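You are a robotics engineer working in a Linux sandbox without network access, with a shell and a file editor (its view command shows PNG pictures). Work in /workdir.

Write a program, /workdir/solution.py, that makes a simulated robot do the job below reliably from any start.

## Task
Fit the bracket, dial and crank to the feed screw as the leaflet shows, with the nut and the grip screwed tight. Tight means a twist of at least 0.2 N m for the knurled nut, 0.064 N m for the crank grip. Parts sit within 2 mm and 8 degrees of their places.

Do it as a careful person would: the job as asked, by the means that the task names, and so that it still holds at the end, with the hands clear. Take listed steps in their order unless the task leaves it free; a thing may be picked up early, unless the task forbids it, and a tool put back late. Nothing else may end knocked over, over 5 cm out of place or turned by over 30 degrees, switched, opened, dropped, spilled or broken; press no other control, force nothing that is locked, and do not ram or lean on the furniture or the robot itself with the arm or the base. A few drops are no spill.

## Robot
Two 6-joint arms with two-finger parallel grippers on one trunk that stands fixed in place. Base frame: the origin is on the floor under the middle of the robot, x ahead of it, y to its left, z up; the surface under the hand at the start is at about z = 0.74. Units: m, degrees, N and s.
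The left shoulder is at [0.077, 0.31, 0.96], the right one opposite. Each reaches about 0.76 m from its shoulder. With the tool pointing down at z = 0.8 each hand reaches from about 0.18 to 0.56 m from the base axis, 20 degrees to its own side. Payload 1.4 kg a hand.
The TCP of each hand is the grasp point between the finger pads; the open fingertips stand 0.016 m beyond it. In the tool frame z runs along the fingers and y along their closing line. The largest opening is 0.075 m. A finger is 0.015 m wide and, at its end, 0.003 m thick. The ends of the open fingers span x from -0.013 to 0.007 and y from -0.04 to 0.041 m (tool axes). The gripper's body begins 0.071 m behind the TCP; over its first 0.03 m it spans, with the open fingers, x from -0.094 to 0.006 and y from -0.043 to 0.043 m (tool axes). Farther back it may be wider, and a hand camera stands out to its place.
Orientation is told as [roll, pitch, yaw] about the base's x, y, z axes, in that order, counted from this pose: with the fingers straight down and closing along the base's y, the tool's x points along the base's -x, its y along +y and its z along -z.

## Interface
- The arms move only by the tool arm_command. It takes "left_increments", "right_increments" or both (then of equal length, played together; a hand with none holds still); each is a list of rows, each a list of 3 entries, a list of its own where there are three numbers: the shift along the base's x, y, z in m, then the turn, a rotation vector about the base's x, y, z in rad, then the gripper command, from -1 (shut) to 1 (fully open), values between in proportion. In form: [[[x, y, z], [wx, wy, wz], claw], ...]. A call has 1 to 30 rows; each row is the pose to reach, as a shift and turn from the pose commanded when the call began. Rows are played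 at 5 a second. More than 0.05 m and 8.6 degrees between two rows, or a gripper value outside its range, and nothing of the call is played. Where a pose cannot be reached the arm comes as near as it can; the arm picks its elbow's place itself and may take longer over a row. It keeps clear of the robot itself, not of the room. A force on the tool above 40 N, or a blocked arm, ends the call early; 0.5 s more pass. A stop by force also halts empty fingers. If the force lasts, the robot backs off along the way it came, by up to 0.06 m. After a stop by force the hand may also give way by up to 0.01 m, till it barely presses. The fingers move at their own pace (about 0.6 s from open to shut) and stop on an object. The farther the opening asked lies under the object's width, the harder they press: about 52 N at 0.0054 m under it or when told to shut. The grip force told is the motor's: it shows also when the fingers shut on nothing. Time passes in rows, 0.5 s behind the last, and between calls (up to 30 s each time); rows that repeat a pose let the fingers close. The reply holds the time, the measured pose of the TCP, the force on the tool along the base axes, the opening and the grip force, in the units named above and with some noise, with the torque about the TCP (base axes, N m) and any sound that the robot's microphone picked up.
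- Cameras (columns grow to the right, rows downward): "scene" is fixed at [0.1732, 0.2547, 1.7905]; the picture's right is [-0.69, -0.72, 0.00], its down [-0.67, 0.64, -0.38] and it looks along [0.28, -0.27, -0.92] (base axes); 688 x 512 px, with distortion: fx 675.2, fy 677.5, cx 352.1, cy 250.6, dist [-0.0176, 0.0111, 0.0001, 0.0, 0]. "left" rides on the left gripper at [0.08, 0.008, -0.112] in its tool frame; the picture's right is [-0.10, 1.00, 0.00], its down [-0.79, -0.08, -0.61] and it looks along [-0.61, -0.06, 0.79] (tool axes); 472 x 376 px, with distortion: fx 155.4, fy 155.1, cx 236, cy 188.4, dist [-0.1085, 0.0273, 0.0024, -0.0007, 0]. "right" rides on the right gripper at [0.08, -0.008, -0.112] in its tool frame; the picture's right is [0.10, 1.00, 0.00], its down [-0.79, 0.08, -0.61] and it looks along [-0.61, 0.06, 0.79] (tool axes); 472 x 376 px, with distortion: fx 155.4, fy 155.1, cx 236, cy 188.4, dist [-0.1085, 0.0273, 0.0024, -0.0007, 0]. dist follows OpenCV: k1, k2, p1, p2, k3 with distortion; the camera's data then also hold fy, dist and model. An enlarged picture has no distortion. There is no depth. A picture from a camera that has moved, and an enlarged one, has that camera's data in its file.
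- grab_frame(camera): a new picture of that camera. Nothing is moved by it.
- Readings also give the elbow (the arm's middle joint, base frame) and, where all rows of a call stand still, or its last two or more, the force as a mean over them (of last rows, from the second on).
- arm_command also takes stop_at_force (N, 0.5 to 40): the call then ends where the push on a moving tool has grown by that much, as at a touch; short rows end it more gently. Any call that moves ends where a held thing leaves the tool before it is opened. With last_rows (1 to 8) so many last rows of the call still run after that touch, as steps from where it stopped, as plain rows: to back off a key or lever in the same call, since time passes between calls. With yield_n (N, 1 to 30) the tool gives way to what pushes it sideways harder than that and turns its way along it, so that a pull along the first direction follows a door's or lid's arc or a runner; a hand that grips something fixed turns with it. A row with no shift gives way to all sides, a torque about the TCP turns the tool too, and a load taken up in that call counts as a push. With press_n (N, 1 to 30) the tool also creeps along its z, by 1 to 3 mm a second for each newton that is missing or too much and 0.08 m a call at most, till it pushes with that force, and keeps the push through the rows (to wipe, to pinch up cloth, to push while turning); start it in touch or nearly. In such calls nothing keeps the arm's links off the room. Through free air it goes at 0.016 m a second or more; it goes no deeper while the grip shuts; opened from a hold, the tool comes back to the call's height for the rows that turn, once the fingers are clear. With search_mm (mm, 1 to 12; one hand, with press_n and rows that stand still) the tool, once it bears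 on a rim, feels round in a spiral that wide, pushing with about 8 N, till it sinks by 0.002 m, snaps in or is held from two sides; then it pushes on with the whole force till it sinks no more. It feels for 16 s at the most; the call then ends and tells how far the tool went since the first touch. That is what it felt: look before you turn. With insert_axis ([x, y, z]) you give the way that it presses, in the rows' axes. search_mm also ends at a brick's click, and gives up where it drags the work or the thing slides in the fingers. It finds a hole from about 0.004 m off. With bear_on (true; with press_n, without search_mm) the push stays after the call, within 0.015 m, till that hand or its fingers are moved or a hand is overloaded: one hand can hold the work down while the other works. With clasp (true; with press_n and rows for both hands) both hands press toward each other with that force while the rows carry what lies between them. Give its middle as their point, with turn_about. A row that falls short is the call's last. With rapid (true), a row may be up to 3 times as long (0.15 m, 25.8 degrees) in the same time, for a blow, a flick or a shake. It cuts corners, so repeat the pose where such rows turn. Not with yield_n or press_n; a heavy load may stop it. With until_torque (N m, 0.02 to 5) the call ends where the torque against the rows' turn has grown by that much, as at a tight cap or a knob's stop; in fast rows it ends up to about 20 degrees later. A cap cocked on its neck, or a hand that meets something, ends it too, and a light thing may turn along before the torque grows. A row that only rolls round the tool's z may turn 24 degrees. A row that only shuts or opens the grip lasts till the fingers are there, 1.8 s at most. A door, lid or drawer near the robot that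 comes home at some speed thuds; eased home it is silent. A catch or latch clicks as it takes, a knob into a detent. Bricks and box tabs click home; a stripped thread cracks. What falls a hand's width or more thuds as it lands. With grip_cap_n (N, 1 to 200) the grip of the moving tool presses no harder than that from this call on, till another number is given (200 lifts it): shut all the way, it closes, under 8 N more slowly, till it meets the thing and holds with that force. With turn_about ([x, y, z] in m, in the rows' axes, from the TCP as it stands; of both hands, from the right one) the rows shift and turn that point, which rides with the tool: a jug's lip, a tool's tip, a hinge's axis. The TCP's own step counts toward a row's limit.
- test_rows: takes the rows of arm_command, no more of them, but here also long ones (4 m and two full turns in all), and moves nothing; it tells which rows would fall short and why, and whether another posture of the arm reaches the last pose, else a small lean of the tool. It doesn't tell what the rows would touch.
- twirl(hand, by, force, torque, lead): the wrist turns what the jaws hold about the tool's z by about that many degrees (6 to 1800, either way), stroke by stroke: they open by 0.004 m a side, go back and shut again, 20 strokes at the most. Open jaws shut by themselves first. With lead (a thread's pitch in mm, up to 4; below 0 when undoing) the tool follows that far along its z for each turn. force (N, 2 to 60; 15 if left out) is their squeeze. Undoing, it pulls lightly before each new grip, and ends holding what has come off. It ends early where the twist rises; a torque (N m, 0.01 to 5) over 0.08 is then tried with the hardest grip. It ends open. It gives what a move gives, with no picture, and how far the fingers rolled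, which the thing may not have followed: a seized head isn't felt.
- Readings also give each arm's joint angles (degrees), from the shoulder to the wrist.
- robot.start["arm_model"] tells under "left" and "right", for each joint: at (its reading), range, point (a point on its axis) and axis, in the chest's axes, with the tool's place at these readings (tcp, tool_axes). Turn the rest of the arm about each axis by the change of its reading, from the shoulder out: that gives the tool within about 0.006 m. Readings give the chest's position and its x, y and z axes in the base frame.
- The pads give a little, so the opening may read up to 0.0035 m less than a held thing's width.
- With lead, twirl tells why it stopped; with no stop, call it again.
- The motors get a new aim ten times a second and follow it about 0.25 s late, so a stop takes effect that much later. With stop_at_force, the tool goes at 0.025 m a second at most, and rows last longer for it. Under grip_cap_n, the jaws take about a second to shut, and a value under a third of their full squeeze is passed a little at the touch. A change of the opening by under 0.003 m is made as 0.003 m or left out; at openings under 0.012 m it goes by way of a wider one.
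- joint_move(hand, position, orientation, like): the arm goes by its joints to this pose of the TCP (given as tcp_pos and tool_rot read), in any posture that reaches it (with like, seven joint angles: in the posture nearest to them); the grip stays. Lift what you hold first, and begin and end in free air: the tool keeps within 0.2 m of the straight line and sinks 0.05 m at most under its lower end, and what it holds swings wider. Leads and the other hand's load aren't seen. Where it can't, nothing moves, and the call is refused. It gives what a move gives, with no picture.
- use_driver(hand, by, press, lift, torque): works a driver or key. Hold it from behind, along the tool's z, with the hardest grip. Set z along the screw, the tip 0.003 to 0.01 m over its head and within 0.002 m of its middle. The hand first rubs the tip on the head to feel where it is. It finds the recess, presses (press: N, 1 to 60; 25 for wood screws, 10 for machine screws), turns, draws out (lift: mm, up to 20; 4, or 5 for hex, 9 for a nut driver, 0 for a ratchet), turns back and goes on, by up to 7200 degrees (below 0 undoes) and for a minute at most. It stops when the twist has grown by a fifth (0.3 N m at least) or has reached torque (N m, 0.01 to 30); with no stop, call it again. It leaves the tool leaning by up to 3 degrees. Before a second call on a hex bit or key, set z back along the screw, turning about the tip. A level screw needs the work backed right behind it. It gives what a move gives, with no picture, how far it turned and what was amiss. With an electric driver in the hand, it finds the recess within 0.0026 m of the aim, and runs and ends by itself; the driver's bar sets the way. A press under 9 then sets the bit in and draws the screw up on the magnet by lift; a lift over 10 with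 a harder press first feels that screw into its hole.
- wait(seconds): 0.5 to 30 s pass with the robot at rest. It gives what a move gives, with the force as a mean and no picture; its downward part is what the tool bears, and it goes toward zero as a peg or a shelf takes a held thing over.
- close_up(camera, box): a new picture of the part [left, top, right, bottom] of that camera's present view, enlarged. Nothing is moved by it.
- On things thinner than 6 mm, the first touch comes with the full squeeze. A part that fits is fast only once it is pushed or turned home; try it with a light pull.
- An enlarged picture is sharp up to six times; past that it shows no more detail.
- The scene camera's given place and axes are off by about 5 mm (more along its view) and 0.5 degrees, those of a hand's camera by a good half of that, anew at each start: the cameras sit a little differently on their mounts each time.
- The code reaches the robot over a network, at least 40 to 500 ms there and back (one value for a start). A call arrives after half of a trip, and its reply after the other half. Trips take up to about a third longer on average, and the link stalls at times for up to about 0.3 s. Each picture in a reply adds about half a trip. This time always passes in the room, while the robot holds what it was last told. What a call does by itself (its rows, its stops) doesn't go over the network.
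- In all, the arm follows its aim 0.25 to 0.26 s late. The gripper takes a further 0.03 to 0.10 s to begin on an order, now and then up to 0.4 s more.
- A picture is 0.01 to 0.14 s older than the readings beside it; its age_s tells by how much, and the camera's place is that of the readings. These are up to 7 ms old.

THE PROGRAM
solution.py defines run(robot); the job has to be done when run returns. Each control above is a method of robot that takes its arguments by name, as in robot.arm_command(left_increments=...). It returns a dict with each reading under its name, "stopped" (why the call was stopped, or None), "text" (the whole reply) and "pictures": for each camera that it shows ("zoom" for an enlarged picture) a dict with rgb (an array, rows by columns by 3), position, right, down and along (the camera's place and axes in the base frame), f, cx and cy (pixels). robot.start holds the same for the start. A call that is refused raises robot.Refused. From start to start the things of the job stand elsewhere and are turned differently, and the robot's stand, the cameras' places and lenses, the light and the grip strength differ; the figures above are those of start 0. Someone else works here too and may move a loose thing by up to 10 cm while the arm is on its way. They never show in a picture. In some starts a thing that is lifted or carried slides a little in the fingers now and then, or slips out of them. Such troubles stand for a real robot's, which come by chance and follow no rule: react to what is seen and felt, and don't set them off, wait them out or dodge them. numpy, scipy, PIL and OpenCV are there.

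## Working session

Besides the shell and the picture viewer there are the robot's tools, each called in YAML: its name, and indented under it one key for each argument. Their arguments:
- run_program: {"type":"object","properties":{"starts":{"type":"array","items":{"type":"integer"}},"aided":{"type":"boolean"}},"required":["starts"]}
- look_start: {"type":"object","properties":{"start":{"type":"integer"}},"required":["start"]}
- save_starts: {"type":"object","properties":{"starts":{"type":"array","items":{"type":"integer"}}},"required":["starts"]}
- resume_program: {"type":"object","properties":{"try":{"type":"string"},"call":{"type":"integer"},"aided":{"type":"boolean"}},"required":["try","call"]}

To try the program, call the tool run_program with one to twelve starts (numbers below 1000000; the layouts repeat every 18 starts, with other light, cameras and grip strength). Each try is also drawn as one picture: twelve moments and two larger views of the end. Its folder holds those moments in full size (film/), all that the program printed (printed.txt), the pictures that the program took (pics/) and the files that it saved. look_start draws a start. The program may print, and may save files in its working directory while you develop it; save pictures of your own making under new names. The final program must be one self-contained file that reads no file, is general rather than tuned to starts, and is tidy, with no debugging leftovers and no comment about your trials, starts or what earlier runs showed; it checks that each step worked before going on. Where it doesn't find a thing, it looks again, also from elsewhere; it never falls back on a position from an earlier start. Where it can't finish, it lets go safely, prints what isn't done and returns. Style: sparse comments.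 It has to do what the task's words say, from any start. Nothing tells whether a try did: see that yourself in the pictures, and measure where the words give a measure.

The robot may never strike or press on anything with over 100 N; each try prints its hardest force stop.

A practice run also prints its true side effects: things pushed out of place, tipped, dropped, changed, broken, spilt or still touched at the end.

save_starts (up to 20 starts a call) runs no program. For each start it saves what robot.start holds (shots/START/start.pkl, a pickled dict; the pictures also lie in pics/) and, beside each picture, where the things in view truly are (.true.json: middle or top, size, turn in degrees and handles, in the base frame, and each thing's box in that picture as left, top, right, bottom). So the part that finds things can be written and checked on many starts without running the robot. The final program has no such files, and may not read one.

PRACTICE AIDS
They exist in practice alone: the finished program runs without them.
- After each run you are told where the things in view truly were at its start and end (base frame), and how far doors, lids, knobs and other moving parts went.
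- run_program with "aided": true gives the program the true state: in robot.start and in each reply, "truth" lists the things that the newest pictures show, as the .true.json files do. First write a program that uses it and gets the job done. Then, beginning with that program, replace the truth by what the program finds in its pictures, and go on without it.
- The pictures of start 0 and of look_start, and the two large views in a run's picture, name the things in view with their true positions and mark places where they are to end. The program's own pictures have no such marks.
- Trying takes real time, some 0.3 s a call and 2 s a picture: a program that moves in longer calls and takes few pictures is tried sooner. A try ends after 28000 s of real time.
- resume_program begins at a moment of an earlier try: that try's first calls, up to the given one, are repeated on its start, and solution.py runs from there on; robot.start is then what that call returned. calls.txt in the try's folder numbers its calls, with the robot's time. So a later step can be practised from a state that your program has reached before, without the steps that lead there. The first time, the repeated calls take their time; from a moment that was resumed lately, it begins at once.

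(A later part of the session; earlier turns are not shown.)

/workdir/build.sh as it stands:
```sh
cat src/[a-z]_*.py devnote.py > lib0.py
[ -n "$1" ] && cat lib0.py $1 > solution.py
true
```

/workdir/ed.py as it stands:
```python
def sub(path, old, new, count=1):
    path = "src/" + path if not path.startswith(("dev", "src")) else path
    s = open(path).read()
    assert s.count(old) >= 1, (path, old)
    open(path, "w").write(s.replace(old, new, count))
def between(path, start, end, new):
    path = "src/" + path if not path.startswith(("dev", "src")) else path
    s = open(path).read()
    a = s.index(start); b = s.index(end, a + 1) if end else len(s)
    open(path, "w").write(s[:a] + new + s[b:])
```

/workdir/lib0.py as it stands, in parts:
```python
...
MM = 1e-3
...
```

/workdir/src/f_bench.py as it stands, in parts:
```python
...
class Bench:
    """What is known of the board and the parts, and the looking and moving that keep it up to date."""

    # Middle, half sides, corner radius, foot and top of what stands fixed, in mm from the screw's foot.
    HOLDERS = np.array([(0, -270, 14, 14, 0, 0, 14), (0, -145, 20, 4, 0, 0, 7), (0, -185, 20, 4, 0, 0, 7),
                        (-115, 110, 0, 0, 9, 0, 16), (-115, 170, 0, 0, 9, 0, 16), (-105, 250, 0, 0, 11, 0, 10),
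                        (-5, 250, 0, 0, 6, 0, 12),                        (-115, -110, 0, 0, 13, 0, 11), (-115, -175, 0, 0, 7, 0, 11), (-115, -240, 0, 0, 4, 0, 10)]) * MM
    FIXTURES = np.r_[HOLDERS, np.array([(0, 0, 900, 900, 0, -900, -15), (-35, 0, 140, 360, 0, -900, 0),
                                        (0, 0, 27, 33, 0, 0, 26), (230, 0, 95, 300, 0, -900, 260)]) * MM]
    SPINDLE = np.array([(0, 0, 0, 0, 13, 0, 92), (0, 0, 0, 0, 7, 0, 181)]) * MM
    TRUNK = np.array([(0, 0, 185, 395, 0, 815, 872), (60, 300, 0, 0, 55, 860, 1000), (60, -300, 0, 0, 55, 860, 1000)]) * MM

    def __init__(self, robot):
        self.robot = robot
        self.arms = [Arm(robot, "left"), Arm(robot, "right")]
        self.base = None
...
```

```bash
cd /workdir && cat src/g_plan.py src/i_job.py devnote.py
```

```text
def gape(kind):
    """How wide the fingers open for a part, in mm."""
    return round(kind.width + 14)


def grasp(kind, yaw, pitch):
    """The tool in a part's frame, with the pads' ends on the part's axis."""
    R = hand_axes(yaw, pitch)
    beyond = 0 if pitch > 55 else 4 if kind.height > 24 else 1
    point = rot_z(yaw) @ [beyond, 0, kind.hold + 7.6] + [22 * (kind is CRANK), 0, 0]
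    return frame(point * MM - R @ PAD, R)


@dataclass
class Plan:
    merit: float
    arm: Arm
    grasp: np.ndarray
    target: np.ndarray      # where the part is to go


class Planner(Bench):
    """Chooses hand, lean and heading by reach and room."""

    def ease(self, arm, poses, lift, opening, blocks):
        """How well the hand can be at each pose and lifted above it; 0 is just enough, 10 is plenty."""
        both = [*poses, *(raised(T, lift) for T in poses)]
        room = arm.room(both) - np.repeat([3, 0.5], len(poses))
        clear = self.clearance(both, hand_balls(opening), blocks)
        return np.minimum(np.minimum(room * 0.8, 10), np.where(clear < 0, clear / MM, 4 + clear / MM)).reshape(2, -1).min(0)

    def pick_ease(self, arm, part, poses):
        aside = np.array([abs(wrap(heading_of(T) - bearing(T[:3, 3] - arm.chain.root))) for T in poses])
        blocks = self.obstacles([part])
        if not self.threaded(part):
            blocks = np.r_[blocks, self.SPINDLE]
        return self.ease(arm, poses, 0.035, gape(part.kind), blocks) * (1 - aside / 600)

    def place_ease(self, arm, part, poses):
        """The ease of hand poses that hold a part on its seat."""
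        top = part.pose[2, 3] - BOARD_TOP if self.threaded(part) else entry(part) + 0.015
        blocks = self.obstacles([p for p in self.parts if p.fitted or p is part])
        return self.ease(arm, poses, top + 0.005 - part.seat, gape(part.kind), blocks)

    def grasps(self, kind, pose, pitch):
        """The ways to close on a part with the hand at about this lean."""
        tilt = tilt_of(pose)
        over = frame(UP * kind.height * MM, rot([0, np.pi, 0]))
        if tilt > 135:
            return [over @ grasp(kind, yaw, pitch) for yaw in range(0, 360, 10)]
        if tilt > 45:
            down = bearing(-pose[2, :2])
            ways = [grasp(kind, down, tilt + pitch), over @ grasp(kind, 180 - down, 180 - tilt + pitch)]
        else:
            ways = [grasp(kind, yaw, pitch) for yaw in range(0, 360, 180 if kind is CRANK else 10)]
        foot = apply(inv(self.base), [*pose[:2, 3], lowest(kind, pose)])
        floor = foot[2] + BOARD_TOP if tilt > 45 or foot[2] < 0.003 else 0
        tips = np.array([FINGER_CORNER, [-0.005, 0, 0.016]])
        return [inv(pose) @ raised(pose @ G, max(0, floor + 0.6 * MM - apply(pose @ G, tips)[:, 2].min())) for G in ways]

    def yaws(self, part, G):
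        """The turns that a part may be given on the screw."""
        if part.kind is BRACKET:
            return np.array([93, -87])
        if part.kind is CRANK:
            return np.array([-90] if self.threaded(part) else [-90, -115, -130, -150, -65, -50, -30])
        return np.arange(-120, 121, 10) - heading_of(G)

    def plan(self, part, pose):
        """The best way to take the part from that pose straight to the screw."""
        kind, tilt, threaded = part.kind, tilt_of(pose), self.threaded(part)
        if tilt > 135:
            return None
        pitches = np.array([70, 80, 90]) - tilt if tilt > 45 else (45, 60, 72) if threaded else (45, 40, 52)
        best = Plan(-np.inf, None, None, None)
        for arm, pitch in product(self.arms, pitches):
            grasps = self.grasps(kind, pose, pitch)[:1 if tilt > 45 else None]
            picks = self.pick_ease(arm, part, [pose @ G for G in grasps])
            for i in np.argsort(-picks)[:None if kind.period else 1]:
                if picks[i] < max(0, best.merit - 2):
                    break
                G = grasps[i]
                yaws = self.yaws(part, G)
                targets = [self.seat(part, yaw) for yaw in yaws]
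                places = self.place_ease(arm, part, [T @ G for T in targets])
                aside = np.abs(wrap(yaws + heading_of(G) + 35 * arm.sign - 40 * (kind in LEADS)))
                merit = np.minimum(places, picks[i]) + 0.1 * (places + picks[i]) - 0.01 * aside - 0.05 * abs(pitch - pitches[0])
                if kind is CRANK:
                    merit += 8 * (yaws == -90)
                j = np.where(places >= 0, merit, -np.inf).argmax()
                if places[j] >= 0 and merit[j] > best.merit:
                    best = Plan(merit[j], arm, G, targets[j])
        return best if best.arm else None

    def free_spots(self, part):
        """Empty patches of the board, the handiest first."""
        blocks = np.r_[self.obstacles([part]), self.SPINDLE]
        spots = np.array(list(product(np.arange(-0.14, 0.07, 0.035), np.arange(-0.315, 0.32, 0.035), [0.004])))
        size = max(part.kind.height / 2, *(abs(x) + r for x, r, _ in part.kind.bulk)) * MM
        spots = spots[self.distances(spots, blocks[blocks[:, 6] > MM]) > size + 0.012] * [1, 1, 0]
        return sorted(apply(self.base, spots), key=lambda p: 0.3 * norm(p - part.pose[:3, 3])
                      + min(abs(norm((p - a.chain.root)[:2]) - 0.36) for a in self.arms))

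    def puts(self, arm, part, G, spot):
        """The ways to set a held part down at a spot, as (ease, pose); only upright or on its side."""
        kind = part.kind
        headings = range(-110, 111, 20)
        poses = [] if kind is GRIP else [frame(spot, rot_z(h - heading_of(G))) for h in headings]
        for tilt in (t for t in RESTS.get(kind, ()) if t < 180):
            for h, side in product(headings, (0, 180)):
                # The axis is left leaning a little the way that it stands, and drops flat when let go.
                lean = 8 * (kind is NUT and tilt_of(part.pose) > 135)
                poses.append(resting(kind, spot, h + side, tilt + lean) @ frame(R=rot_z(side - heading_of(G))))
        ease = self.pick_ease(arm, part, [T @ G for T in poses])
        return sorted(((e, T) for e, T in zip(ease, poses) if e >= 2), key=lambda p: -p[0])

    def plan_ferry(self, part):
        """A way to set the part down on the board so that it can go on from there."""
        inverted, picks = tilt_of(part.pose) > 135, []
        for arm in self.arms:
            grasps = [G for pitch in ((52, 48) if inverted else (0, 15, 30, 45)) for G in self.grasps(part.kind, part.pose, pitch)]
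            ease = self.pick_ease(arm, part, [part.pose @ G for G in grasps])
            picks += [(ease[i], arm, grasps[i]) for i in np.argsort(-ease)[:3 if part.kind.period else 1] if ease[i] >= 0]
        best = None
        for spot in self.free_spots(part)[:40]:
            for ease, arm, G in sorted(picks, key=lambda p: -p[0])[:3]:
                for put, target in self.puts(arm, part, G, spot)[:6]:
                    if best and min(put, ease + 3) <= best.merit:
                        break
                    onward = self.plan(part, target)
                    if onward and (not best or min(put, ease + 3, onward.merit) > best.merit):
                        best = Plan(min(put, ease + 3, onward.merit), arm, G, target)
                    if best and best.merit >= min(6, ease + 3):
                        return best
        return best

    def sweep(self, arm, part, G):
        """The longest run of turns, falling, through which the hand can hold a part on its thread."""
        yaws = np.arange(130, -131, -5) - heading_of(G)
        ease = self.ease(arm, [self.seat(part, yaw) @ G for yaw in yaws], 0.01, gape(part.kind),
                         self.obstacles([p for p in self.parts if p.fitted or p is part]))
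        good = yaws[ease > 1]
        return max(np.split(good, np.flatnonzero(np.diff(good) < -6) + 1), key=len)

    def plan_strokes(self, part):
        """The hand, grasp and turns for screwing a part down."""
        options = [(arm, grasp(part.kind, 0, pitch), pitch) for pitch in (45, 55, 65, 75) for arm in self.arms]
        sweeps = [self.sweep(arm, part, G) for arm, G, _ in options]
        i = np.argmax([min(len(s), 29) - 0.1 * o[2] for s, o in zip(sweeps, options)])
        if len(sweeps[i]) < 8:
            raise Trouble(f"no hand can turn the {part.kind.name}")
        cut = max(0, len(sweeps[i]) - 29) // 2
        return *options[i][:2], sweeps[i][cut:cut + 29]


class Job(Fitter):
    def prepare(self):
        self.find_board()
        for arm in self.arms:
            self.calibrate(arm)
        self.survey(self.parts)

    def advance(self, part):
        """One step with a part: onto the screw, down its thread, or to a handier place."""
        if part.kind in LEADS and self.threaded(part):
            return self.screw_down(part)
        plan = self.plan(part, part.pose)
        ferry = None if self.threaded(part) or plan and plan.merit >= 1 else self.plan_ferry(part)
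        if ferry and (not plan or ferry.merit > plan.merit + 1):
            plan = ferry
        if not plan:
            raise Trouble(f"no hand can take the {part.kind.name} where it lies")
        note("PLAN", part.kind.name, "ferry" if plan is ferry else "", plan.arm.side, plan.merit, "pitch", tilt_of(plan.grasp @ frame(R=TOOL_DOWN)), heading_of(part.pose @ plan.grasp), heading_of(plan.target @ plan.grasp))
        part.home = part.pose
        self.take(plan.arm, part, plan.grasp)
        if plan is ferry:
            self.set_down(plan.arm, plan.target)
        else:
            self.slide_on(plan.arm, plan.target)

    def free_hands(self):
        for arm in self.arms:
            if arm.load:
                self.put_aside(arm)
            elif arm.claw < -0.9 or self.clearance([arm.pose], hand_balls(arm.opening), np.r_[self.obstacles(), self.SPINDLE])[0] < 0.015:
                self.release(arm, 0.04)

    def search(self, part):
        """Finds a part anew: on the screw if it was last near there, else round where it was."""
        near, seat = self.base[:3, 3] if part.pose is None else part.pose[:3, 3], self.seat(part)
        if part.pose is not None and norm((near - seat[:3, 3])[:2]) < 0.02 and near[2] > seat[2, 3] - 0.01:
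            part.pose = raised(self.seat(part, yaw_of(part.pose)), min(near[2] - BOARD_TOP, entry(part) - 0.005) - part.seat)
            try:
                return self.check_seat(part, self.arms)
            except Lost:
                pass
        part.pose = None
        self.survey([part], near)

    def fit(self, part):
        trouble, lost = None, part.pose is None
        for _ in range(12):
            try:
                checkpoint(self, f"p{self.parts.index(part)}_{_}")
                if trouble:
                    self.free_hands()
                if lost:
                    self.search(part)
                trouble, lost = None, False
                if part.pose is None:
                    raise Lost(f"the {part.kind.name} wasn't found")
                if not part.fitted:
                    self.advance(part)
                if part.fitted:
                    return
            except (Trouble, self.robot.Refused) as e:
                if isinstance(e, Lost) and part.pose is None:
                    raise
                trouble, lost = e, lost or isinstance(e, Lost)
                note("TROUBLE", type(e).__name__, e)
                truth(self, TRUE[part.kind])
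                raise_in_dev(self)
        raise trouble or Trouble(f"the {part.kind.name} doesn't sit in its place")


def run(robot):
    job = Job(Counted(robot))
    try:
        job.prepare()
        for part in job.parts:
            job.fit(part)
    except (Trouble, robot.Refused) as trouble:
        print(f"Stopped: {trouble}. Not done:", ", ".join(p.kind.name for p in job.parts if not p.fitted))
        note("GAVE UP", trouble)
    try:
        job.free_hands()
        if job.base is not None:
            for arm in job.arms:
                job.park(arm)
    except (Trouble, robot.Refused) as trouble:
        print(f"The hands aren't quite clear: {trouble}")


import pickle, os, time
_count = [0]
def _fmt(a):
    if isinstance(a, (float, np.floating)): return f"{a:.3f}" if abs(a) < 10 else f"{a:.1f}"
    if isinstance(a, np.ndarray) and a.shape == (6,): return "[" + " ".join(f"{x:.1f}" for x in np.r_[a[:3] * 1e3, np.degrees(a[3:])]) + "]"
    if isinstance(a, np.ndarray) and a.ndim == 1: return "[" + " ".join(f"{x * 1e3:.1f}" for x in a) + "]"
    if isinstance(a, (list, tuple)): return "(" + " ".join(map(_fmt, a)) + ")"
    return str(a)
_log = open("notes.txt", "w") if "runs" in os.getcwd() else None
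def note(*args, view=None, bodies=(), views=None):
    tags = []
    for v in (views or ([view] if view is not None else [])):
        _count[0] += 1
        im = cv2.resize(v.rgb, None, fx=1.5, fy=1.5, interpolation=cv2.INTER_CUBIC)
        for s, T in bodies:
            for x, y in v.project(v.contour(s, T, bodies)[0]) * 1.5 - .5:
                cv2.circle(im, (int(round(x * 16)), int(round(y * 16))), 11, (0, 255, 0), -1, cv2.LINE_AA, 4)
        if _log:
            os.makedirs("dbg", exist_ok=True)
            cv2.imwrite(f"dbg/{_count[0]:03d}.jpg", im[::-1, ::-1, ::-1])
        tags.append(f"#{_count[0]}")
    print(f"{time.process_time():.0f}s", *map(_fmt, args), *tags, file=_log, flush=True)


_rec = open("log.pkl", "wb") if _log else None
def record(*row):
    if _rec:
        pickle.dump(row, _rec); _rec.flush()
_locate, _play = locate, Arm.play
def locate(views, shape, guesses, reach, spread, others=(), hinge=None, least=0.3):
    out = _locate(views, shape, guesses, reach, spread, others, hinge, least)
    if _rec:
        import sys
        names = {id(k.shape): k.name for k in KINDS} | {id(BOARD): "BOARD", id(SCREW): "SCREW"} | {id(hand(o)): o for o in range(0, 80)}
        nm = lambda bs: [(names.get(id(s)), T) for s, T in bs]
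        for v in views:
            if not hasattr(v, "uid"):
                v.uid = _uid[0] = _uid[0] + 1
                record("view", v.uid, cv2.imencode(".jpg", v.rgb, [1, 97, cv2.IMWRITE_JPEG_SAMPLING_FACTOR, cv2.IMWRITE_JPEG_SAMPLING_FACTOR_444])[1], v.f, v.c, v.dist, v.read)
        record("locate", _count[0], [sys._getframe(i).f_code.co_name for i in (1, 2, 3)], [(v.uid, v.T, nm(v.covers)) for v in views], names.get(id(shape)), list(guesses), reach, spread, nm(others), hinge, least, out)
    return out
_uid = [0]
def _logged_play(self, reads, hold=0, first=None, **options):
    import sys
    before = self.command, self.read, getattr(self.robot, "t", 0)
    try:
        return _play(self, reads, hold, first, **options)
    finally:
        record("play", _count[0], sys._getframe(1).f_code.co_name, self.side, before, list(reads), hold, first, self.command, self.read, getattr(self.robot, "t", 0), self.force, self.moment, self.width, self.load and self.load.kind.name)
Arm.play = _logged_play
Chain.__getstate__ = lambda self: {k: v for k, v in self.__dict__.items() if k != "table"}


class Counted:
    def __init__(self, robot, n=0):
        self._r, self.n, self.start, self.Refused, self.truth, self.t = robot, n, robot.start, robot.Refused, {}, 0
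    def __getattr__(self, name):
        f = getattr(self._r, name)
        def call(**kw):
            self.n += 1
            r = f(**kw)
            self.last = r
            self.t = r.get("time", self.t)
            if r.get("truth"):
                self.truth = r["truth"]
            if r.get("stopped"): note("STOPPED", self.n, r["stopped"])
            for k, v in r.items():
                if "out of reach" in k: note("SHORT", self.n, k[:5], v)
            for line in r.get("text", "").splitlines():
                if not (line.startswith(("left_", "right_", "time", "chest", "truth", "picture")) or "joints allow" in line or "out of reach" in line or line.startswith(("stopped", "taken", "stops so far")) or "of its own" in line): note("TEXT", self.n, line[:200])
            return r
        return call
def _names():
    return {id(v): k for k, v in globals().items() if isinstance(v, (type, Kind, Shape)) and not k.startswith("_") and getattr(v, "__module__", __name__) == __name__}
def checkpoint(job, name):
    names = _names()
    class P(pickle.Pickler):
        def persistent_id(self, o):
            return "robot" if o is job.robot else names.get(id(o))
    with open(f"state_{name}.pkl", "wb") as f:
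        pickle.dump(job.robot.n, f); P(f).dump(job)
    note("CHECKPOINT", name, "call", job.robot.n, "t", job.robot.t)
def restore(robot, path):
    class U(pickle.Unpickler):
        def persistent_load(self, k):
            return rb if k == "robot" else globals()[k]
    with open(path, "rb") as f:
        n = pickle.load(f); rb = Counted(robot, n) if robot else None
        return U(f).load()
def truth(job, word):
    th = job.robot.truth
    th = th.get("things", []) if isinstance(th, dict) else th
    scr = [t for t in th if t["name"] == "feed screw board"]
    o = np.array([scr[0]["centre"][0] + .035, scr[0]["centre"][1], .755]) if scr else np.zeros(3)
    for t in th:
        if word in t["name"] and "board" not in t["name"] and not (word == "race" and abs(t["centre"][0] - o[0] + .115) < .001 and t["centre"][2] < .767):
            note("   TRUE", t["name"], np.array(t["centre"]) - o, "foot/top", np.array(t["foot_top_z"]) - .755, "tilt", t["tilt"], "yaw", t["yaw"])
TRUE = {RACE: "race", BRACKET: "bracket", HUB: "hub", DIAL: "graduated", FIBRE: "fibre", CRANK: "crank arm", WASHER: "black", NUT: "nut", GRIP: "grip"}
_troubles = [0]
def raise_in_dev(job):
    _troubles[0] += 1
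    if _troubles[0] > 5: raise SystemExit("too many troubles")
```

```bash
cd /workdir && cat src/h_work.py
```

```text
class Handler(Planner):
    """Picks parts up, measures them in the hand and sets them down."""

    def glide(self, arm, goal, step=0.005, within=1.2 * MM):
        """Goes to a pose nearly above or below, trimming the lag on the way. False if it is held up."""
        level = raised(goal, max(0, arm.pose[2, 3] - goal[2, 3]))
        off = gap(level, arm.pose)
        if norm(off[:2]) > 0.008 or norm(off[3:]) > 0.07:
            arm.follow([level], 0.01, 0.05)
        aim = arm.readings([goal])[0]
        drop = aim[2, 3] - arm.read[2, 3]
        count = int(abs(drop) / step) + 1
        for k in range(1, count + 4):
            want = raised(aim, -drop * max(1 - k / count, 0))
            move = gap(want, arm.read)
            if k > count and norm(move[:3]) < within:
                break
            if norm(move[:3]) > 0.03 or norm(move[3:]) > 0.12:
                return False
            for _ in range(2):
                if arm.steer(want):
                    return False
                note("  glide", arm.pose[2, 3] - BOARD_TOP, gap(want, arm.read), arm.bias[:3], arm.force / 1e3)
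                if drop > 0 or arm.read[2, 3] - want[2, 3] < 0.003:
                    break
            else:
                return False
        return arm.read[2, 3] - aim[2, 3] < 0.0025

    def in_sight(self, arm, tool, part, pose):
        """The share of a part at that pose that no other thing hides from a hand's camera."""
        arm.lens.T = tool @ arm.mount
        return arm.lens.clear(apply(pose, part.kind.shape.edges[::3, 0]), self.landmarks() + self.bodies(part)).mean()

    def find_held(self, arm, part, views, loose, pivots, others):
        """Updates how a part sits between the fingers; it may have slid or pivoted there."""
        pose, (across, axis, along) = arm.pose @ arm.held, arm.pose[:3, :3].T

        def attempt(turns, slides):
            guesses = [nudge(pose, np.r_[across * a + along * b, axis * turn], apply(arm.pose, PAD))
                       for turn in turns for a in slides for b in slides]
            return locate(views, part.kind.shape, guesses, 0.006, spread(loose, loose, 0.2, 0.2), others, axis * pivots)

        T, support = attempt([0], [0])
        for enough, turns, slides in [(0.68, np.arange(-4, 5) * 0.035, [0]), (0.58, np.arange(-4, 5) * 0.15, np.arange(-2, 3) * 0.009)]:
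            if support < enough and pivots > 0.03:
                wider = attempt(turns, slides)
                if wider[1] > support + 0.05:
                    T, support = wider
        note("held", support, gap(T, pose), "at", apply(inv(self.base), T[:3, 3]), tilt_of(T), views=views, bodies=[(part.kind.shape, T), *others])
        if support > 0.48:
            part.pose, arm.held = T, inv(arm.pose) @ T
        return support > 0.48

    def in_hand(self, arm, part, pivots=0.05):
        part.pose = arm.pose @ arm.held
        view = self.dress(arm.zoom(part.corners(0.008)), arm)
        return self.find_held(arm, part, [view], 2, pivots, self.landmarks() + self.bodies(part))

    def overlook(self, arm, tool, part, carried=False):
        """The lowest pose above a grasp from which the hand's camera has the part in sight."""
        poses = [arm.above(tool, rise) for rise in (0.035, 0.06, 0.08)]
        shown = [self.in_sight(arm, T, part, T @ arm.held if carried else part.pose) for T in poses]
        return poses[np.argmax(np.minimum(shown, 0.85))]

    def approach(self, arm, part, G):
        """Brings the open fingers round a part."""
        kind, threaded = part.kind, self.threaded(part)
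        arm.jaws(gape(kind) * MM)
        self.travel(arm, arm.above(part.pose @ G, 0.035) if threaded else self.overlook(arm, part.pose @ G, part))
        self.look(arm)
        if not threaded:
            tilt = min((0, *RESTS.get(kind, ())), key=lambda t: abs(t - tilt_of(part.pose)))
            pose, support = self.measure(self.dress(arm.zoom(part.corners(0.015)), arm), part, 0.012, tilt=tilt)
            if support < 0.55:
                raise Lost(f"the {kind.name} isn't where it was")
            if not kind.period:
                pose = pose @ frame(R=rot_z(yaw_of(inv(pose) @ part.pose)))
            moved, part.pose = gap(pose, part.pose), pose
            note("moved", moved)
            if norm(moved[:3]) > 0.015 or norm(moved[3:]) > 0.25:
                raise Trouble(f"the {kind.name} lies otherwise than it seemed")
        if gap(arm.pose, part.pose @ G)[2] > 0.045:
            arm.follow([raised(part.pose @ G, 0.025)], 0.01, 0.05)
        for _ in range(2):
            free = self.glide(arm, part.pose @ G, 0.008)
            arm.held = inv(arm.pose) @ part.pose
            hidden = not threaded and self.in_sight(arm, arm.pose, part, part.pose) < 0.5
            if not (hidden or self.in_hand(arm, part, 0.02) or threaded) or not free and gap(arm.pose, part.pose @ G)[2] > 0.004:
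                raise Lost(f"the fingers didn't get round the {kind.name}")
            if norm(gap(part.pose @ G, arm.pose)[:3] * [1, 1, 2]) < 2.5 * MM:
                break

    def take(self, arm, part, G):
        self.approach(arm, part, G)
        threaded = self.threaded(part)
        arm.jaws(0, grip_cap_n=25)
        note("width", arm.width * 1e3, self.robot.last[arm.side + "_grasp_force"])
        if not -4 < arm.width / MM - part.kind.width < 3:
            raise Lost(f"the fingers didn't close on the {part.kind.name}")
        arm.load, arm.held, arm.taken = part, inv(arm.pose) @ part.pose, arm.pose
        if not threaded:
            arm.follow([raised(arm.pose, 0.02), self.overlook(arm, arm.pose, part, True)], 0.01)
            if not self.in_hand(arm, part):
                raise Trouble(f"the {part.kind.name} sits oddly in the fingers")
        note("grasp miss", gap(arm.held, inv(G)))

    def let_go(self, arm):
        kind, arm.load = arm.load.kind if arm.load else None, None
        arm.jaws(max(gape(kind) * MM if kind else 0, min(arm.width + 0.014 * (arm.claw < -0.9), 0.075)))

    def release(self, arm, rise):
        self.let_go(arm)
        arm.follow([arm.above(arm.pose, rise)], 0.02)

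    def set_down(self, arm, target):
        part = arm.load
        self.travel(arm, raised(target, 0.02) @ inv(arm.held))
        self.look(arm)
        self.in_hand(arm, part)
        self.glide(arm, raised(target, 0.5 * MM) @ inv(arm.held), within=1.5 * MM)
        self.let_go(arm)
        arm.follow([raised(arm.pose, 0.02), self.overlook(arm, arm.pose, part)], 0.02)
        tilt = min((0, *RESTS.get(part.kind, ())), key=lambda t: abs(t - tilt_of(target)))
        part.pose, support = self.measure(self.dress(arm.zoom(part.corners(0.02)), arm), part, 0.012, tilt=tilt)
        truth(self, TRUE[part.kind])
        if support < 0.55:
            raise Lost(f"the {part.kind.name} didn't stay where it was set down")

    def put_aside(self, arm):
        """Frees a hand that holds a part, on the screw or on the board."""
        part = arm.load
        if self.threaded(part):
            return self.release(arm, 0.2 - part.seat)
        for spot in self.free_spots(part)[:40]:
            for _, target in self.puts(arm, part, inv(arm.held), spot):
                return self.set_down(arm, target)
        back = arm.taken @ arm.held
        self.set_down(arm, raised(back, max(0, lowest(part.kind, part.home) - lowest(part.kind, back))))


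class Fitter(Handler):
    """Sets parts on the screw, with the free hand's camera watching from the side."""

    def watch(self, arm, tools, point):
        """Brings the free hand's camera to where it sees the point across the working hand's line of sight."""
        helper, ahead = self.other(arm), heading_of(tools[0])
        poses = [helper.pose]
        for heading, far, high, pitch, squint in product(range(-110, 111, 20), (0.22, 0.27, 0.33), (0.03, 0.09),
                                                         (30, 50), (-35, 0, 35)):
            if heading * helper.sign < 35 and abs(wrap(heading - ahead, 180)) > 35:
                R = hand_axes(heading + squint, pitch)
                poses.append(frame(point + rot_z(heading) @ [-far, 0, high] - R @ helper.mount[:3, 3], R))
        rays = point - (poses @ helper.mount)[:, :3, 3]
        across = np.abs(np.cross(unit(rays), rot_z(ahead)[:, 0])[:, 2])
        merit = (across - 1.5 * np.linalg.norm(rays, axis=1) + 0.1 * np.minimum(helper.room(poses) - 5, 0)
                 + 20 * np.minimum(self.clearance(poses, hand_balls(75), np.r_[self.obstacles(), self.SPINDLE]) - 0.04, 0)
                 + 20 * np.minimum(self.apart(helper.balls(poses), arm.balls(tools)) - 0.065, 0))
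        merit[0] += 0.15
        points = point + np.array(list(product((-1, 0, 1), (-1, 0, 1), (-2, -1, 0, 1)))) * 0.022
        best = -np.inf, None
        for i in np.argsort(-merit)[:40]:
            helper.lens.T = poses[i] @ helper.mount
            best = max(best, (merit[i] + helper.lens.clear(points, [(hand(75), poses[i])]).mean(), i))
        note("watch", best[1], best[0], across[best[1]], norm(rays[best[1]]))
        if helper.opening < 70:
            helper.jaws(0.075)
        if best[1]:
            self.travel(helper, poses[best[1]], polite=True)
            self.look(helper)

    def sights(self, arms, part, points):
        """Enlarged pictures, each with its camera's place set right by what the part goes on."""
        shape, pose = SCREW, self.base
        if part.kind is GRIP:
            shape, pose = self.crank.body
        elif part.kind is NUT and self.threaded(part):
            shape, pose = next(p.body for p in self.parts if p.kind is DIAL)
            points = np.r_[points, apply(pose, shape.edges[::9, 0])]
        for a in arms:
            if np.abs(a.q - a.fixes[-1][0]).max() > 0.35:
                self.look(a)
        views = [self.dress(a.zoom(points), a) for a in arms]
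        for v in views:
            others = [b for b in self.landmarks() + self.bodies() if b[0] is not shape]
            T, support = locate([v], shape, [pose], 0.004, spread(1.5, 1.5, 0.01, 0.01), others, least=0.03)
            note("  sight", support, gap(T, pose)[:3])
            if support > 0.35:
                v.T = pose @ inv(T) @ v.T
        return views

    def gauge(self, arm, pivots):
        """Measures the held part against what it goes on, from both hands. Returns by how much it was off."""
        part = arm.load
        before = part.pose = arm.pose @ arm.held
        foot = np.r_[self.seat(part)[:2, 3], min(before[2, 3], BOARD_TOP + entry(part))]
        points = np.r_[part.corners(0.006), [foot - UP * 0.025, [*foot[:2], BOARD_TOP + entry(part)]]]
        views = self.sights([arm, self.other(arm)], part, points)
        stack = [(SCREW, self.base), *(p.body for p in self.parts if p.fitted)]
        seen = self.find_held(arm, part, views, 3, pivots, stack)
        truth(self, TRUE[part.kind])
        if not seen and not self.threaded(part):
            raise Trouble(f"the {part.kind.name} can't be made out over its place")
        return norm(gap(part.pose, before)[:3])

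    def inspect(self, part, arms, fall=0.0):
        """Measures a part that stands on the screw and may have fallen by up to `fall`. False if it isn't seen."""
        views = self.sights(arms, part, np.r_[part.corners(0.008), part.corners(0.008) - UP * fall])
        guesses = [raised(part.pose, -d) for d in np.linspace(0, fall, int(fall / 0.004) + 1)]
        pose, support = locate(views, part.kind.shape, guesses, 0.004, spread(0.7, 3, 2, 4 if part.kind.period else 0),
                               self.landmarks() + self.bodies(part))
        note("inspect", part.kind.name, support, gap(pose, self.seat(part)), views=views, bodies=[(part.kind.shape, pose)])
        truth(self, TRUE[part.kind])
        if support > 0.45:
            part.pose = pose
        return support > 0.45

    def release_height(self, arm, yaw):
        """How low the held part's foot can go before it or the fingertips meet something."""
        part = arm.load
        if part.kind in LEADS:
            return entry(part) - 5.5 * MM
        if part.kind is CRANK and abs(wrap(yaw + 90)) > 10:
            return 0.1645
        x, y, z = apply(inv(arm.held), FINGER_CORNER)
        aside = np.hypot(np.hypot(x, y) / MM, part.kind.width / 2)
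        under = [p.seat + top * MM for p in self.parts if p.fitted for _, r, top in p.kind.bulk if r > aside - 3]
        return max(part.seat, max(under, default=0) - z) + 0.5 * MM

    def check_hold(self, arm, yaw):
        part = arm.load
        if self.place_ease(arm, part, [self.seat(part, yaw) @ inv(arm.held)])[0] < -3:
            raise Trouble(f"the {part.kind.name} has shifted too far in the fingers")

    def lower(self, arm, yaw):
        """Takes the held part down to where it can be let go, backing off and measuring anew where it catches."""
        part, top = arm.load, entry(arm.load) + 0.006

        def go(height, shift=(0, 0), **options):
            pose = nudge(self.seat(part, yaw), np.r_[shift, height - part.seat, 0, 0, 0])
            return self.glide(arm, pose @ inv(arm.held), **options)

        for tries, shift in enumerate(np.array([(0, 0), (0, 0), (0.8, 0), (-0.8, 0), (0, 0.8), (0, -0.8)]) * MM):
            start = min(top, part.pose[2, 3] - BOARD_TOP + 0.011 * (tries > 0))
            for _ in range(3):
                self.check_hold(arm, yaw)
                go(start, shift)
                if self.gauge(arm, 0.05 if start > entry(part) else 0.02) < 1.5 * MM:
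                    break
            low = self.release_height(arm, yaw)
            for height in [h for h in (0.171,) if low + 0.01 < h < start - 0.004] + [low]:
                free = go(height, shift, within=1.5 * MM)
                self.gauge(arm, 0)
                if part.pose[2, 3] - BOARD_TOP > height + 0.003:
                    note("BLOCKED", free, height)
                    break
            else:
                return
        raise Trouble(f"the {part.kind.name} won't go down")

    def slide_on(self, arm, target):
        part, yaw = arm.load, yaw_of(inv(self.base) @ target)
        threaded = self.threaded(part)
        height = part.pose[2, 3] - BOARD_TOP + MM if threaded else entry(part) + 0.02

        def tool(z, turn=yaw):
            return raised(self.seat(part, turn), z - part.seat) @ inv(arm.held)

        self.check_hold(arm, yaw)
        if threaded:
            now = yaw_of(inv(self.base) @ part.pose)
            yaw = now + wrap(yaw - now) if part.kind.period else now
            path = [tool(height, turn) for turn in np.linspace(now, yaw, 8)]
        else:
            self.travel(arm, tool(height))
            self.look(arm)
            path = [tool(height)]
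        self.watch(arm, [*path[::-1], tool((height + part.seat) / 2, yaw), tool(part.seat, yaw)],
                   raised(self.seat(part), entry(part) - part.seat)[:3, 3])
        if threaded:
            arm.follow(path, 0.01, 0.06)
        if part.kind is GRIP and not self.inspect(self.crank, self.arms):
            raise Trouble("the crank can't be made out")
        self.gauge(arm, 0.05)
        self.lower(arm, yaw)
        if part.kind in LEADS:
            self.start_thread(arm, yaw)
        self.release(arm, 0.2 - (part.pose[2, 3] - BOARD_TOP) if part.kind is not GRIP else 0.035)
        self.check_seat(part, [arm] if part.kind in LEADS else self.arms)

    def check_seat(self, part, arms):
        seat = self.seat(part, yaw_of(inv(self.base) @ part.pose))
        part.pose = raised(seat, part.pose[2, 3] - seat[2, 3])
        if not self.inspect(part, arms, 0 if part.kind in LEADS else max(0, part.pose[2, 3] - seat[2, 3])):
            raise Lost(f"the {part.kind.name} isn't seen on the screw")
        yaw = yaw_of(inv(self.base) @ part.pose)
        askew = part.kind.period and abs(wrap(yaw + 90, part.kind.period)) > 8
        if part.kind not in LEADS and abs(part.pose[2, 3] - seat[2, 3]) < 0.002 and not askew:
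            part.pose, part.fitted = self.seat(part, yaw), True

    def start_thread(self, arm, yaw):
        """Gives the held part a first bit of a turn, so that it stands when let go."""
        part, G = arm.load, inv(arm.held)
        self.park(self.other(arm))
        yaws = self.sweep(arm, part, G)
        turn = float(np.clip(wrap(yaw - yaws[-1] - 90) + 90, 0, 70)) if len(yaws) else 0
        height = self.release_height(arm, yaw) - part.seat
        reads = arm.readings([raised(self.seat(part, yaw - t), height - LEADS[part.kind] * t / 180) @ G
                              for t in np.linspace(0, turn, int(turn / 6) + 2)])
        arm.play(reads)
        note("start thread", turn, "M", arm.moment, arm.force / 1e3)
        self.let_go(arm)
        arm.play(reads[::-1])
        truth(self, TRUE[part.kind])

    def screw_down(self, part):
        """Turns a part home stroke by stroke, till the pads slip on it."""
        kind = part.kind
        arm, G, yaws = self.plan_strokes(part)
        note("strokes", arm.side, tilt_of(G @ frame(R=TOOL_DOWN)), yaws[0], yaws[-1])
        self.park(self.other(arm))
        yaws = np.linspace(yaws[0], yaws[-1], int((yaws[0] - yaws[-1]) / 7.4) + 2)
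        lead = LEADS[kind] * (yaws[0] - yaws[-1] - 5) / 360
        left = part.pose[2, 3] - BOARD_TOP - part.seat

        def arc(turns, sink=0.0):
            heights = np.maximum(np.linspace(left, left - sink, len(turns)), 0)
            return arm.readings([raised(self.seat(part, yaw), z) @ G for yaw, z in zip(turns, heights)])

        rest = np.argmax(np.minimum(arm.room([raised(T, 0.035) for T in arc(yaws)]), 6) - 0.01 * np.arange(len(yaws)))
        part.pose = raised(self.seat(part, yaws[rest]), left)
        self.approach(arm, part, G)
        for turns in (yaws[rest:], yaws[::-1]):
            arm.play(arc(turns))
            self.look(arm)
        trims, twists, home = np.zeros((2, 6)), [], 0
        for count in range(int(0.02 / lead)):
            hard = kind is NUT and left < MM
            for back in (0, 1):
                reads = arc(yaws, lead)[::1 - 2 * back]
                stopped = arm.play([nudge(T, trims[back]) for T in reads], first=gape(kind) * MM * back,
                                   grip_cap_n=200 if hard else 25)
                if stopped or not back and abs(arm.width / MM - kind.width) > 4:
                    raise Trouble(f"a stroke on the {kind.name} went amiss: {stopped or 'the fingers missed it'}")
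                miss = gap(reads[-1], arm.read)
                trims[back] += 0.6 * miss * [1, 1, 1, 0.5, 0.5, 0]
                if not back:
                    twists.append(arm.moment[2])
                    note(" stroke", count, left * 1e3, "M", arm.moment[2], arm.width * 1e3, miss, arm.force / 1e3)
            home += left < 0
            left -= lead
            part.pose = raised(self.seat(part), max(left, 0))
            rise = min(twists[-2:]) - np.median(twists[:6])
            done = home * lead > 0.8 * LEADS[kind] and (rise > 0.08 or home * lead > 2.5 * LEADS[kind])
            if done or count % 4 == 3 and left > 0:
                if not self.inspect(part, [arm]):
                    raise Trouble(f"the {kind.name} can't be made out")
                seen = part.pose[2, 3] - BOARD_TOP - part.seat
                if done and seen < 0.0018:
                    part.pose, part.fitted = self.seat(part), True
                    arm.play(arc(yaws[:rest + 1]))
                    return self.release(arm, 0.035)
                left, home = seen if done else (left + seen) / 2, 0
        raise Trouble(f"the {kind.name} doesn't come tight")
```

```bash
cd /workdir && python3 - <<'E'
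from ed import *
sub('f_bench.py', "(-5, 250, 0, 0, 6, 0, 12),                        (-115, -110, 0, 0, 13, 0, 11), (-115, -175, 0, 0, 7, 0, 11), (-115, -240, 0, 0, 4, 0, 10)]) * MM",
 "(-5, 250, 0, 0, 6, 0, 12), (-115, -110, 0, 0, 13, 0, 11), (-115, -175, 0, 0, 7, 0, 11),\n                        (-115, -240, 0, 0, 4, 0, 10)]) * MM")
E
sh build.sh e0.py
```

```text
(no output)
```

run_program:
  starts: [36,37,41,46]
  aided: true

```text
start 36: the program crashed; ended at 959 s after 594 calls; force stops 0; side effects: none; picture: runs/034_start36/film.png
truly, at the start (base frame, m): thrust race middle [0.365, 0.025, 0.766], turned -90.0 degrees; thrust race middle [0.365, 0.085, 0.766], turned -90.0 degrees; screw bracket middle [0.44, 0.041, 0.765], turned 139.0 degrees; dial hub middle [0.365, 0.239, 0.768], turned -8.0 degrees; graduated dial middle [0.541, 0.21, 0.764], turned -85.0 degrees; fibre washer middle [0.365, -0.195, 0.764], turned -90.0 degrees; crank arm middle [0.48, -0.249, 0.768], turned -90.0 degrees; black washer middle [0.365, -0.26, 0.764], turned -90.0 degrees; knurled nut middle [0.556, -0.176, 0.763], turned -171.0 degrees; crank grip middle [0.48, -0.355, 0.788], turned -90.0 degrees
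truly, at the end (base frame, m): thrust race middle [0.48, -0.085, 0.876], turned -94.0 degrees; thrust race middle [0.48, -0.085, 0.851], turned -112.0 degrees; screw bracket middle [0.48, -0.085, 0.866], turned 89.0 degrees; dial hub middle [0.48, -0.085, 0.894], turned -43.0 degrees; graduated dial middle [0.48, -0.085, 0.893], turned -117.0 degrees; fibre washer middle [0.48, -0.085, 0.904], turned -83.0 degrees; crank arm middle [0.479, -0.098, 0.913], turned -96.0 degrees; black washer middle [0.48, -0.085, 0.921], turned -77.0 degrees; knurled nut middle [0.48, -0.085, 0.93], turned 118.0 degrees; crank grip middle [0.48, -0.355, 0.788], turned -90.0 degrees; feed screw middle [0.48, -0.085, 0.845], turned -91.0 degrees; feed screw board middle [0.445, -0.085, 0.758], turned -90.0 degrees; leaflet middle [0.728, -0.051, 0.873], turned -90.0 degrees
too many troubles

start 37: the program crashed; ended at 1513 s after 887 calls; force stops 0; side effects: crank grip is still touched; picture: runs/034_start37/film.png
truly, at the start (base frame, m): thrust race middle [0.365, 0.225, 0.766], turned -90.0 degrees; thrust race middle [0.365, 0.285, 0.766], turned -90.0 degrees; screw bracket middle [0.513, 0.219, 0.765], turned 124.0 degrees; dial hub middle [0.477, 0.41, 0.768], turned 99.0 degrees; graduated dial middle [0.399, 0.424, 0.764], turned -19.0 degrees; fibre washer middle [0.365, 0.005, 0.764], turned -90.0 degrees; crank arm middle [0.48, -0.049, 0.768], turned -90.0 degrees; black washer middle [0.365, -0.06, 0.764], turned -90.0 degrees; knurled nut middle [0.269, -0.056, 0.747], turned 57.0 degrees; crank grip middle [0.48, -0.155, 0.788], turned -90.0 degrees; feed screw middle [0.48, 0.115, 0.845], turned -90.0 degrees; feed screw board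 middle [0.445, 0.115, 0.758], turned -90.0 degrees; leaflet middle [0.726, 0.187, 0.873], turned -85.0 degrees
truly, at the end (base frame, m): thrust race middle [0.483, 0.119, 0.853], turned -85.0 degrees; thrust race middle [0.483, 0.12, 0.877], turned -139.0 degrees; screw bracket middle [0.483, 0.12, 0.867], turned 162.0 degrees; dial hub middle [0.484, 0.121, 0.895], turned 33.0 degrees; graduated dial middle [0.484, 0.121, 0.895], turned -87.0 degrees; fibre washer middle [0.484, 0.122, 0.906], turned -97.0 degrees; crank arm middle [0.483, 0.109, 0.915], turned -97.0 degrees; black washer middle [0.485, 0.123, 0.922], turned -86.0 degrees; knurled nut middle [0.485, 0.123, 0.931], turned -79.0 degrees; crank grip middle [0.48, 0.08, 0.941], turned -44.0 degrees; feed screw middle [0.483, 0.119, 0.847], turned -90.0 degrees; feed screw board middle [0.445, 0.115, 0.758], turned -90.0 degrees; leaflet middle [0.726, 0.187, 0.873], turned -85.0 degrees
too many troubles

start 41: the program crashed; ended at 979 s after 745 calls; force stops 0; side effects: crank nut is still touched; picture: runs/034_start41/film.png
truly, at the start (base frame, m): thrust race middle [0.465, 0.125, 0.766], turned -90.0 degrees; thrust race middle [0.465, 0.185, 0.766], turned -90.0 degrees; screw bracket middle [0.439, 0.032, 0.765], turned 53.0 degrees; dial hub middle [0.626, 0.231, 0.768], turned -4.0 degrees; graduated dial middle [0.472, 0.302, 0.764], turned 38.0 degrees; fibre washer middle [0.465, -0.095, 0.764], turned -90.0 degrees; crank arm middle [0.58, -0.149, 0.768], turned -90.0 degrees; black washer middle [0.465, -0.16, 0.764], turned -90.0 degrees; knurled nut middle [0.434, -0.309, 0.763], turned 101.0 degrees; crank grip middle [0.58, -0.255, 0.788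], turned -90.0 degrees
truly, at the end (base frame, m): thrust race middle [0.579, 0.016, 0.852], turned -101.0 degrees; thrust race middle [0.58, 0.016, 0.877], turned -102.0 degrees; screw bracket middle [0.58, 0.016, 0.866], turned 90.0 degrees; dial hub middle [0.581, 0.016, 0.894], turned -47.0 degrees; graduated dial middle [0.581, 0.016, 0.894], turned 45.0 degrees; fibre washer middle [0.582, 0.016, 0.905], turned -80.0 degrees; crank arm middle [0.582, 0.002, 0.913], turned -89.0 degrees; black washer middle [0.583, 0.016, 0.921], turned -85.0 degrees; knurled nut middle [0.583, 0.016, 0.931], turned 36.0 degrees; crank grip middle [0.577, -0.254, 0.788], turned -90.0 degrees; feed screw middle [0.579, 0.016, 0.846], turned -90.0 degrees; feed screw board middle [0.54, 0.016, 0.758], turned -90.0 degrees; leaflet middle [0.815, -0.097, 0.873], turned -89.0 degrees
too many troubles

start 46: the program crashed; ended at 1066 s after 796 calls; force stops 0; side effects: none; picture: runs/034_start46/film.png
truly, at the start (base frame, m): thrust race middle [0.465, 0.025, 0.766], turned -90.0 degrees; thrust race middle [0.465, 0.085, 0.766], turned -90.0 degrees; screw bracket middle [0.395, -0.065, 0.761], turned 95.0 degrees; dial hub middle [0.599, 0.207, 0.768], turned -16.0 degrees; graduated dial middle [0.503, 0.201, 0.764], turned 172.0 degrees; fibre washer middle [0.465, -0.195, 0.764], turned -90.0 degrees; crank arm middle [0.58, -0.249, 0.768], turned -90.0 degrees; black washer middle [0.465, -0.26, 0.764], turned -90.0 degrees; knurled nut middle [0.528, -0.477, 0.747], turned 59.0 degrees; crank grip middle [0.58, -0.355, 0.788], turned -90.0 degrees; feed screw middle [0.58, -0.085, 0.845], turned -90.0 degrees; feed screw board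 middle [0.545, -0.085, 0.758], turned -90.0 degrees
truly, at the end (base frame, m): thrust race middle [0.58, -0.085, 0.851], turned -101.0 degrees; thrust race middle [0.58, -0.085, 0.876], turned -102.0 degrees; screw bracket middle [0.58, -0.085, 0.866], turned 92.0 degrees; dial hub middle [0.58, -0.085, 0.894], turned -48.0 degrees; graduated dial middle [0.58, -0.085, 0.894], turned 159.0 degrees; fibre washer middle [0.58, -0.085, 0.905], turned -71.0 degrees; crank arm middle [0.58, -0.098, 0.913], turned -88.0 degrees; black washer middle [0.58, -0.085, 0.921], turned -64.0 degrees; knurled nut middle [0.58, -0.085, 0.931], turned -60.0 degrees; crank grip middle [0.58, -0.355, 0.788], turned -90.0 degrees; feed screw middle [0.58, -0.085, 0.845], turned -90.0 degrees; feed screw board middle [0.545, -0.085, 0.758], turned -90.0 degrees; leaflet middle [0.851, -0.06, 0.873], turned -80.0 degrees
too many troubles
```

```bash
cd /workdir; for s in 36 37 41 46; do echo == $s; grep "PLAN\|TROUBLE\|BLOCKED\|STOPPED\|SHORT\|TEXT\|strokes" runs/034_start$s/notes.txt | cut -c1-170; done
```

```text
== 36
8s PLAN thrust race  right 11.9 pitch 45.0 50.0 30.3
10s PLAN bracket  right 11.5 pitch 45.0 39.8 -6.656
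12s PLAN thrust race  left 11.9 pitch 45.0 -40.0 -39.7
14s PLAN hub  right 11.9 pitch 45.0 60.0 30.3
16s PLAN dial  left 9.912 pitch 45.0 -10.0 -39.7
16s TROUBLE Lost the dial isn't where it was
17s PLAN dial  left 9.935 pitch 45.0 -10.000 -39.7
19s PLAN fibre washer  right 10.8 pitch 45.0 20.0 30.3
21s PLAN crank  right 13.3 pitch 45.0 90.6 90.3
23s PLAN black washer  left 10.8 pitch 45.0 -60.0 -39.7
25s PLAN nut  right 9.879 pitch 45.0 10.0 70.3
27s strokes right 45.0 100.0 -40.0
29s PLAN grip  right 11.9 pitch 45.0 -10.000 70.3
30s TROUBLE Lost the grip isn't where it was
31s PLAN grip  right 11.9 pitch 45.0 -10.0 70.3
31s TROUBLE Lost the grip isn't where it was
32s PLAN grip  right 11.9 pitch 45.0 -10.000 70.3
32s TROUBLE Lost the grip isn't where it was
33s PLAN grip  right 11.9 pitch 45.0 -10.000 70.3
33s TROUBLE Lost the grip isn't where it was
34s PLAN grip  right 11.9 pitch 45.0 -10.000 70.3
34s TROUBLE Lost the grip isn't where it was
== 37
1s SHORT 2 right row 1 (row 1: joint 4 at its end (1 is at the shoulder); short by 0.005 m and 0.0 degrees)
12s PLAN thrust race  right 11.9 pitch 45.0 60.0 29.7
13s PLAN bracket  left 11.9 pitch 45.0 -6.484 -37.3
15s PLAN thrust race  left 11.9 pitch 45.0 -0.000 -40.3
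17s PLAN hub  left 11.9 pitch 45.0 20.0 -40.3
19s PLAN dial  left 9.907 pitch 45.0 20.0 -40.3
21s PLAN fibre washer  left 10.7 pitch 45.0 -40.0 -40.3
23s PLAN crank  right 11.3 pitch 45.0 89.8 89.7
25s PLAN black washer  left 10.8 pitch 45.0 -50.0 -40.3
28s PLAN nut ferry right 7.430 pitch 132.0 70.0 -50.0
28s PLAN nut  right 9.774 pitch 80.0 128.7 69.7
32s TROUBLE Trouble the nut can't be made out over its place
32s TEXT 538 the right forearm leant on something, up to 8 N
32s TEXT 541 the right forearm leant on something, up to 15 N
32s TEXT 542 the right forearm leant on something, up to 18 N
32s TEXT 543 the right forearm leant on something, up to 18 N
32s TEXT 544 the right forearm leant on something, up to 16 N
32s TEXT 545 the right forearm leant on something, up to 17 N
33s PLAN nut ferry left 8.985 pitch 135.1 -51.2 -70.0
34s PLAN nut  left 10.7 pitch 80.0 -69.2 -0.327
36s BLOCKED True 0.175
38s strokes left 45.0 50.0 -90.0
40s PLAN grip  right 11.9 pitch 45.0 20.0 69.7
47s BLOCKED False 0.159
51s strokes left 45.0 45.0 -95.0
52s TROUBLE Trouble the grip can't be made out
52s strokes left 45.0 45.0 -95.0
52s TROUBLE Trouble a stroke on the grip went amiss: the fingers missed it
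52s strokes left 45.0 45.0 -95.0
53s TROUBLE Trouble a stroke on the grip went amiss: the fingers missed it
53s strokes left 45.0 45.0 -95.0
53s STOPPED 870 stopped in row 21 (left hand): the held thing left the tool; the commanded pose is now the measured one
53s TROUBLE Trouble a stroke on the grip went amiss: stopped in row 21 (left hand): the held thing left the tool; the commanded pose is now the measured one
54s strokes left 45.0 45.0 -95.0
54s TROUBLE Trouble a stroke on the grip went amiss: the fingers missed it
== 41
8s PLAN thrust race  left 11.6 pitch 45.0 -20.0 -28.9
10s PLAN bracket  left 11.3 pitch 52.0 -35.2 4.128
12s BLOCKED False 0.102
13s PLAN thrust race  left 11.6 pitch 45.0 -20.0 -28.9
15s PLAN hub  left 11.5 pitch 52.0 -0.000 -38.9
17s PLAN dial  left 9.251 pitch 45.0 -40.0 -28.9
19s PLAN fibre washer  left 10.7 pitch 45.0 -40.0 -28.9
21s PLAN crank  right 3.646 pitch 45.0 91.5 31.1
22s BLOCKED True 0.165
23s BLOCKED False 0.165
27s TROUBLE Trouble the crank has shifted too far in the fingers
27s PLAN crank  right 6.095 pitch 45.0 49.9 31.1
29s PLAN crank  right 14.3 pitch 72.0 31.6 91.1
31s PLAN black washer  left 10.8 pitch 45.0 -50.0 -28.9
33s PLAN nut  right 9.400 pitch 52.0 -0.000 51.1
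35s strokes left 75.0 35.0 -90.0
37s TROUBLE Refused row 2 steps farther than a row can; nothing moved
37s strokes left 75.0 35.0 -90.0
37s TROUBLE Trouble a stroke on the nut went amiss: the fingers missed it
38s strokes left 75.0 35.0 -90.0
38s SHORT 689 left  row 4 (row 4: the arm is stretched; short by 0.008 m and 4.0 degrees)
38s TROUBLE Trouble the left arm was stopped on its way: row 4 (row 4: the arm is stretched; short by 0.008 m and 4.0 degrees)
38s strokes left 75.0 35.0 -90.0
39s STOPPED 717 stopped in row 16 (left hand): the held thing left the tool; the commanded pose is now the measured one
39s TROUBLE Trouble a stroke on the nut went amiss: stopped in row 16 (left hand): the held thing left the tool; the commanded pose is now the measured one
39s strokes left 75.0 35.0 -90.0
40s TROUBLE Trouble a stroke on the nut went amiss: the fingers missed it
== 46
9s PLAN thrust race  right 11.9 pitch 45.0 40.0 30.0
11s PLAN bracket  right 5.591 pitch 40.0 61.7 63.0
12s TROUBLE Trouble the bracket has shifted too far in the fingers
13s PLAN bracket  right 11.7 pitch 45.0 21.3 53.0
14s STOPPED 155 stopped in row 7 (right hand): the held thing left the tool; the commanded pose is now the measured one
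14s TROUBLE Lost the bracket has left the fingers
14s PLAN bracket  right 11.7 pitch 45.0 19.1 53.0
17s PLAN thrust race  right 11.9 pitch 45.0 40.0 30.0
19s PLAN hub  left 6.517 pitch 52.0 -10.000 -40.0
21s PLAN dial  right 9.488 pitch 52.0 40.0 30.0
26s PLAN fibre washer  right 10.7 pitch 45.0 10.0 30.0
28s PLAN crank  right 5.586 pitch 40.0 90.4 30.0
30s PLAN crank  right 14.1 pitch 72.0 28.6 90.0
35s BLOCKED True 0.152
35s BLOCKED True 0.152
36s BLOCKED True 0.152
36s BLOCKED True 0.152
37s BLOCKED True 0.152
38s BLOCKED True 0.152
38s TROUBLE Trouble the crank won't go down
38s PLAN crank  right 11.4 pitch 72.0 89.6 90.0
40s PLAN black washer  right 10.7 pitch 45.0 10.0 30.0
42s PLAN nut  right 9.216 pitch 45.0 -60.0 60.0
44s strokes right 65.0 90.0 -45.0
46s PLAN grip  right 11.8 pitch 45.0 -10.000 60.0
46s TROUBLE Lost the grip isn't where it was
47s PLAN grip  right 11.8 pitch 45.0 -10.0 60.0
47s TROUBLE Lost the grip isn't where it was
47s PLAN grip  right 11.8 pitch 45.0 -10.0 60.0
48s TROUBLE Lost the grip isn't where it was
```

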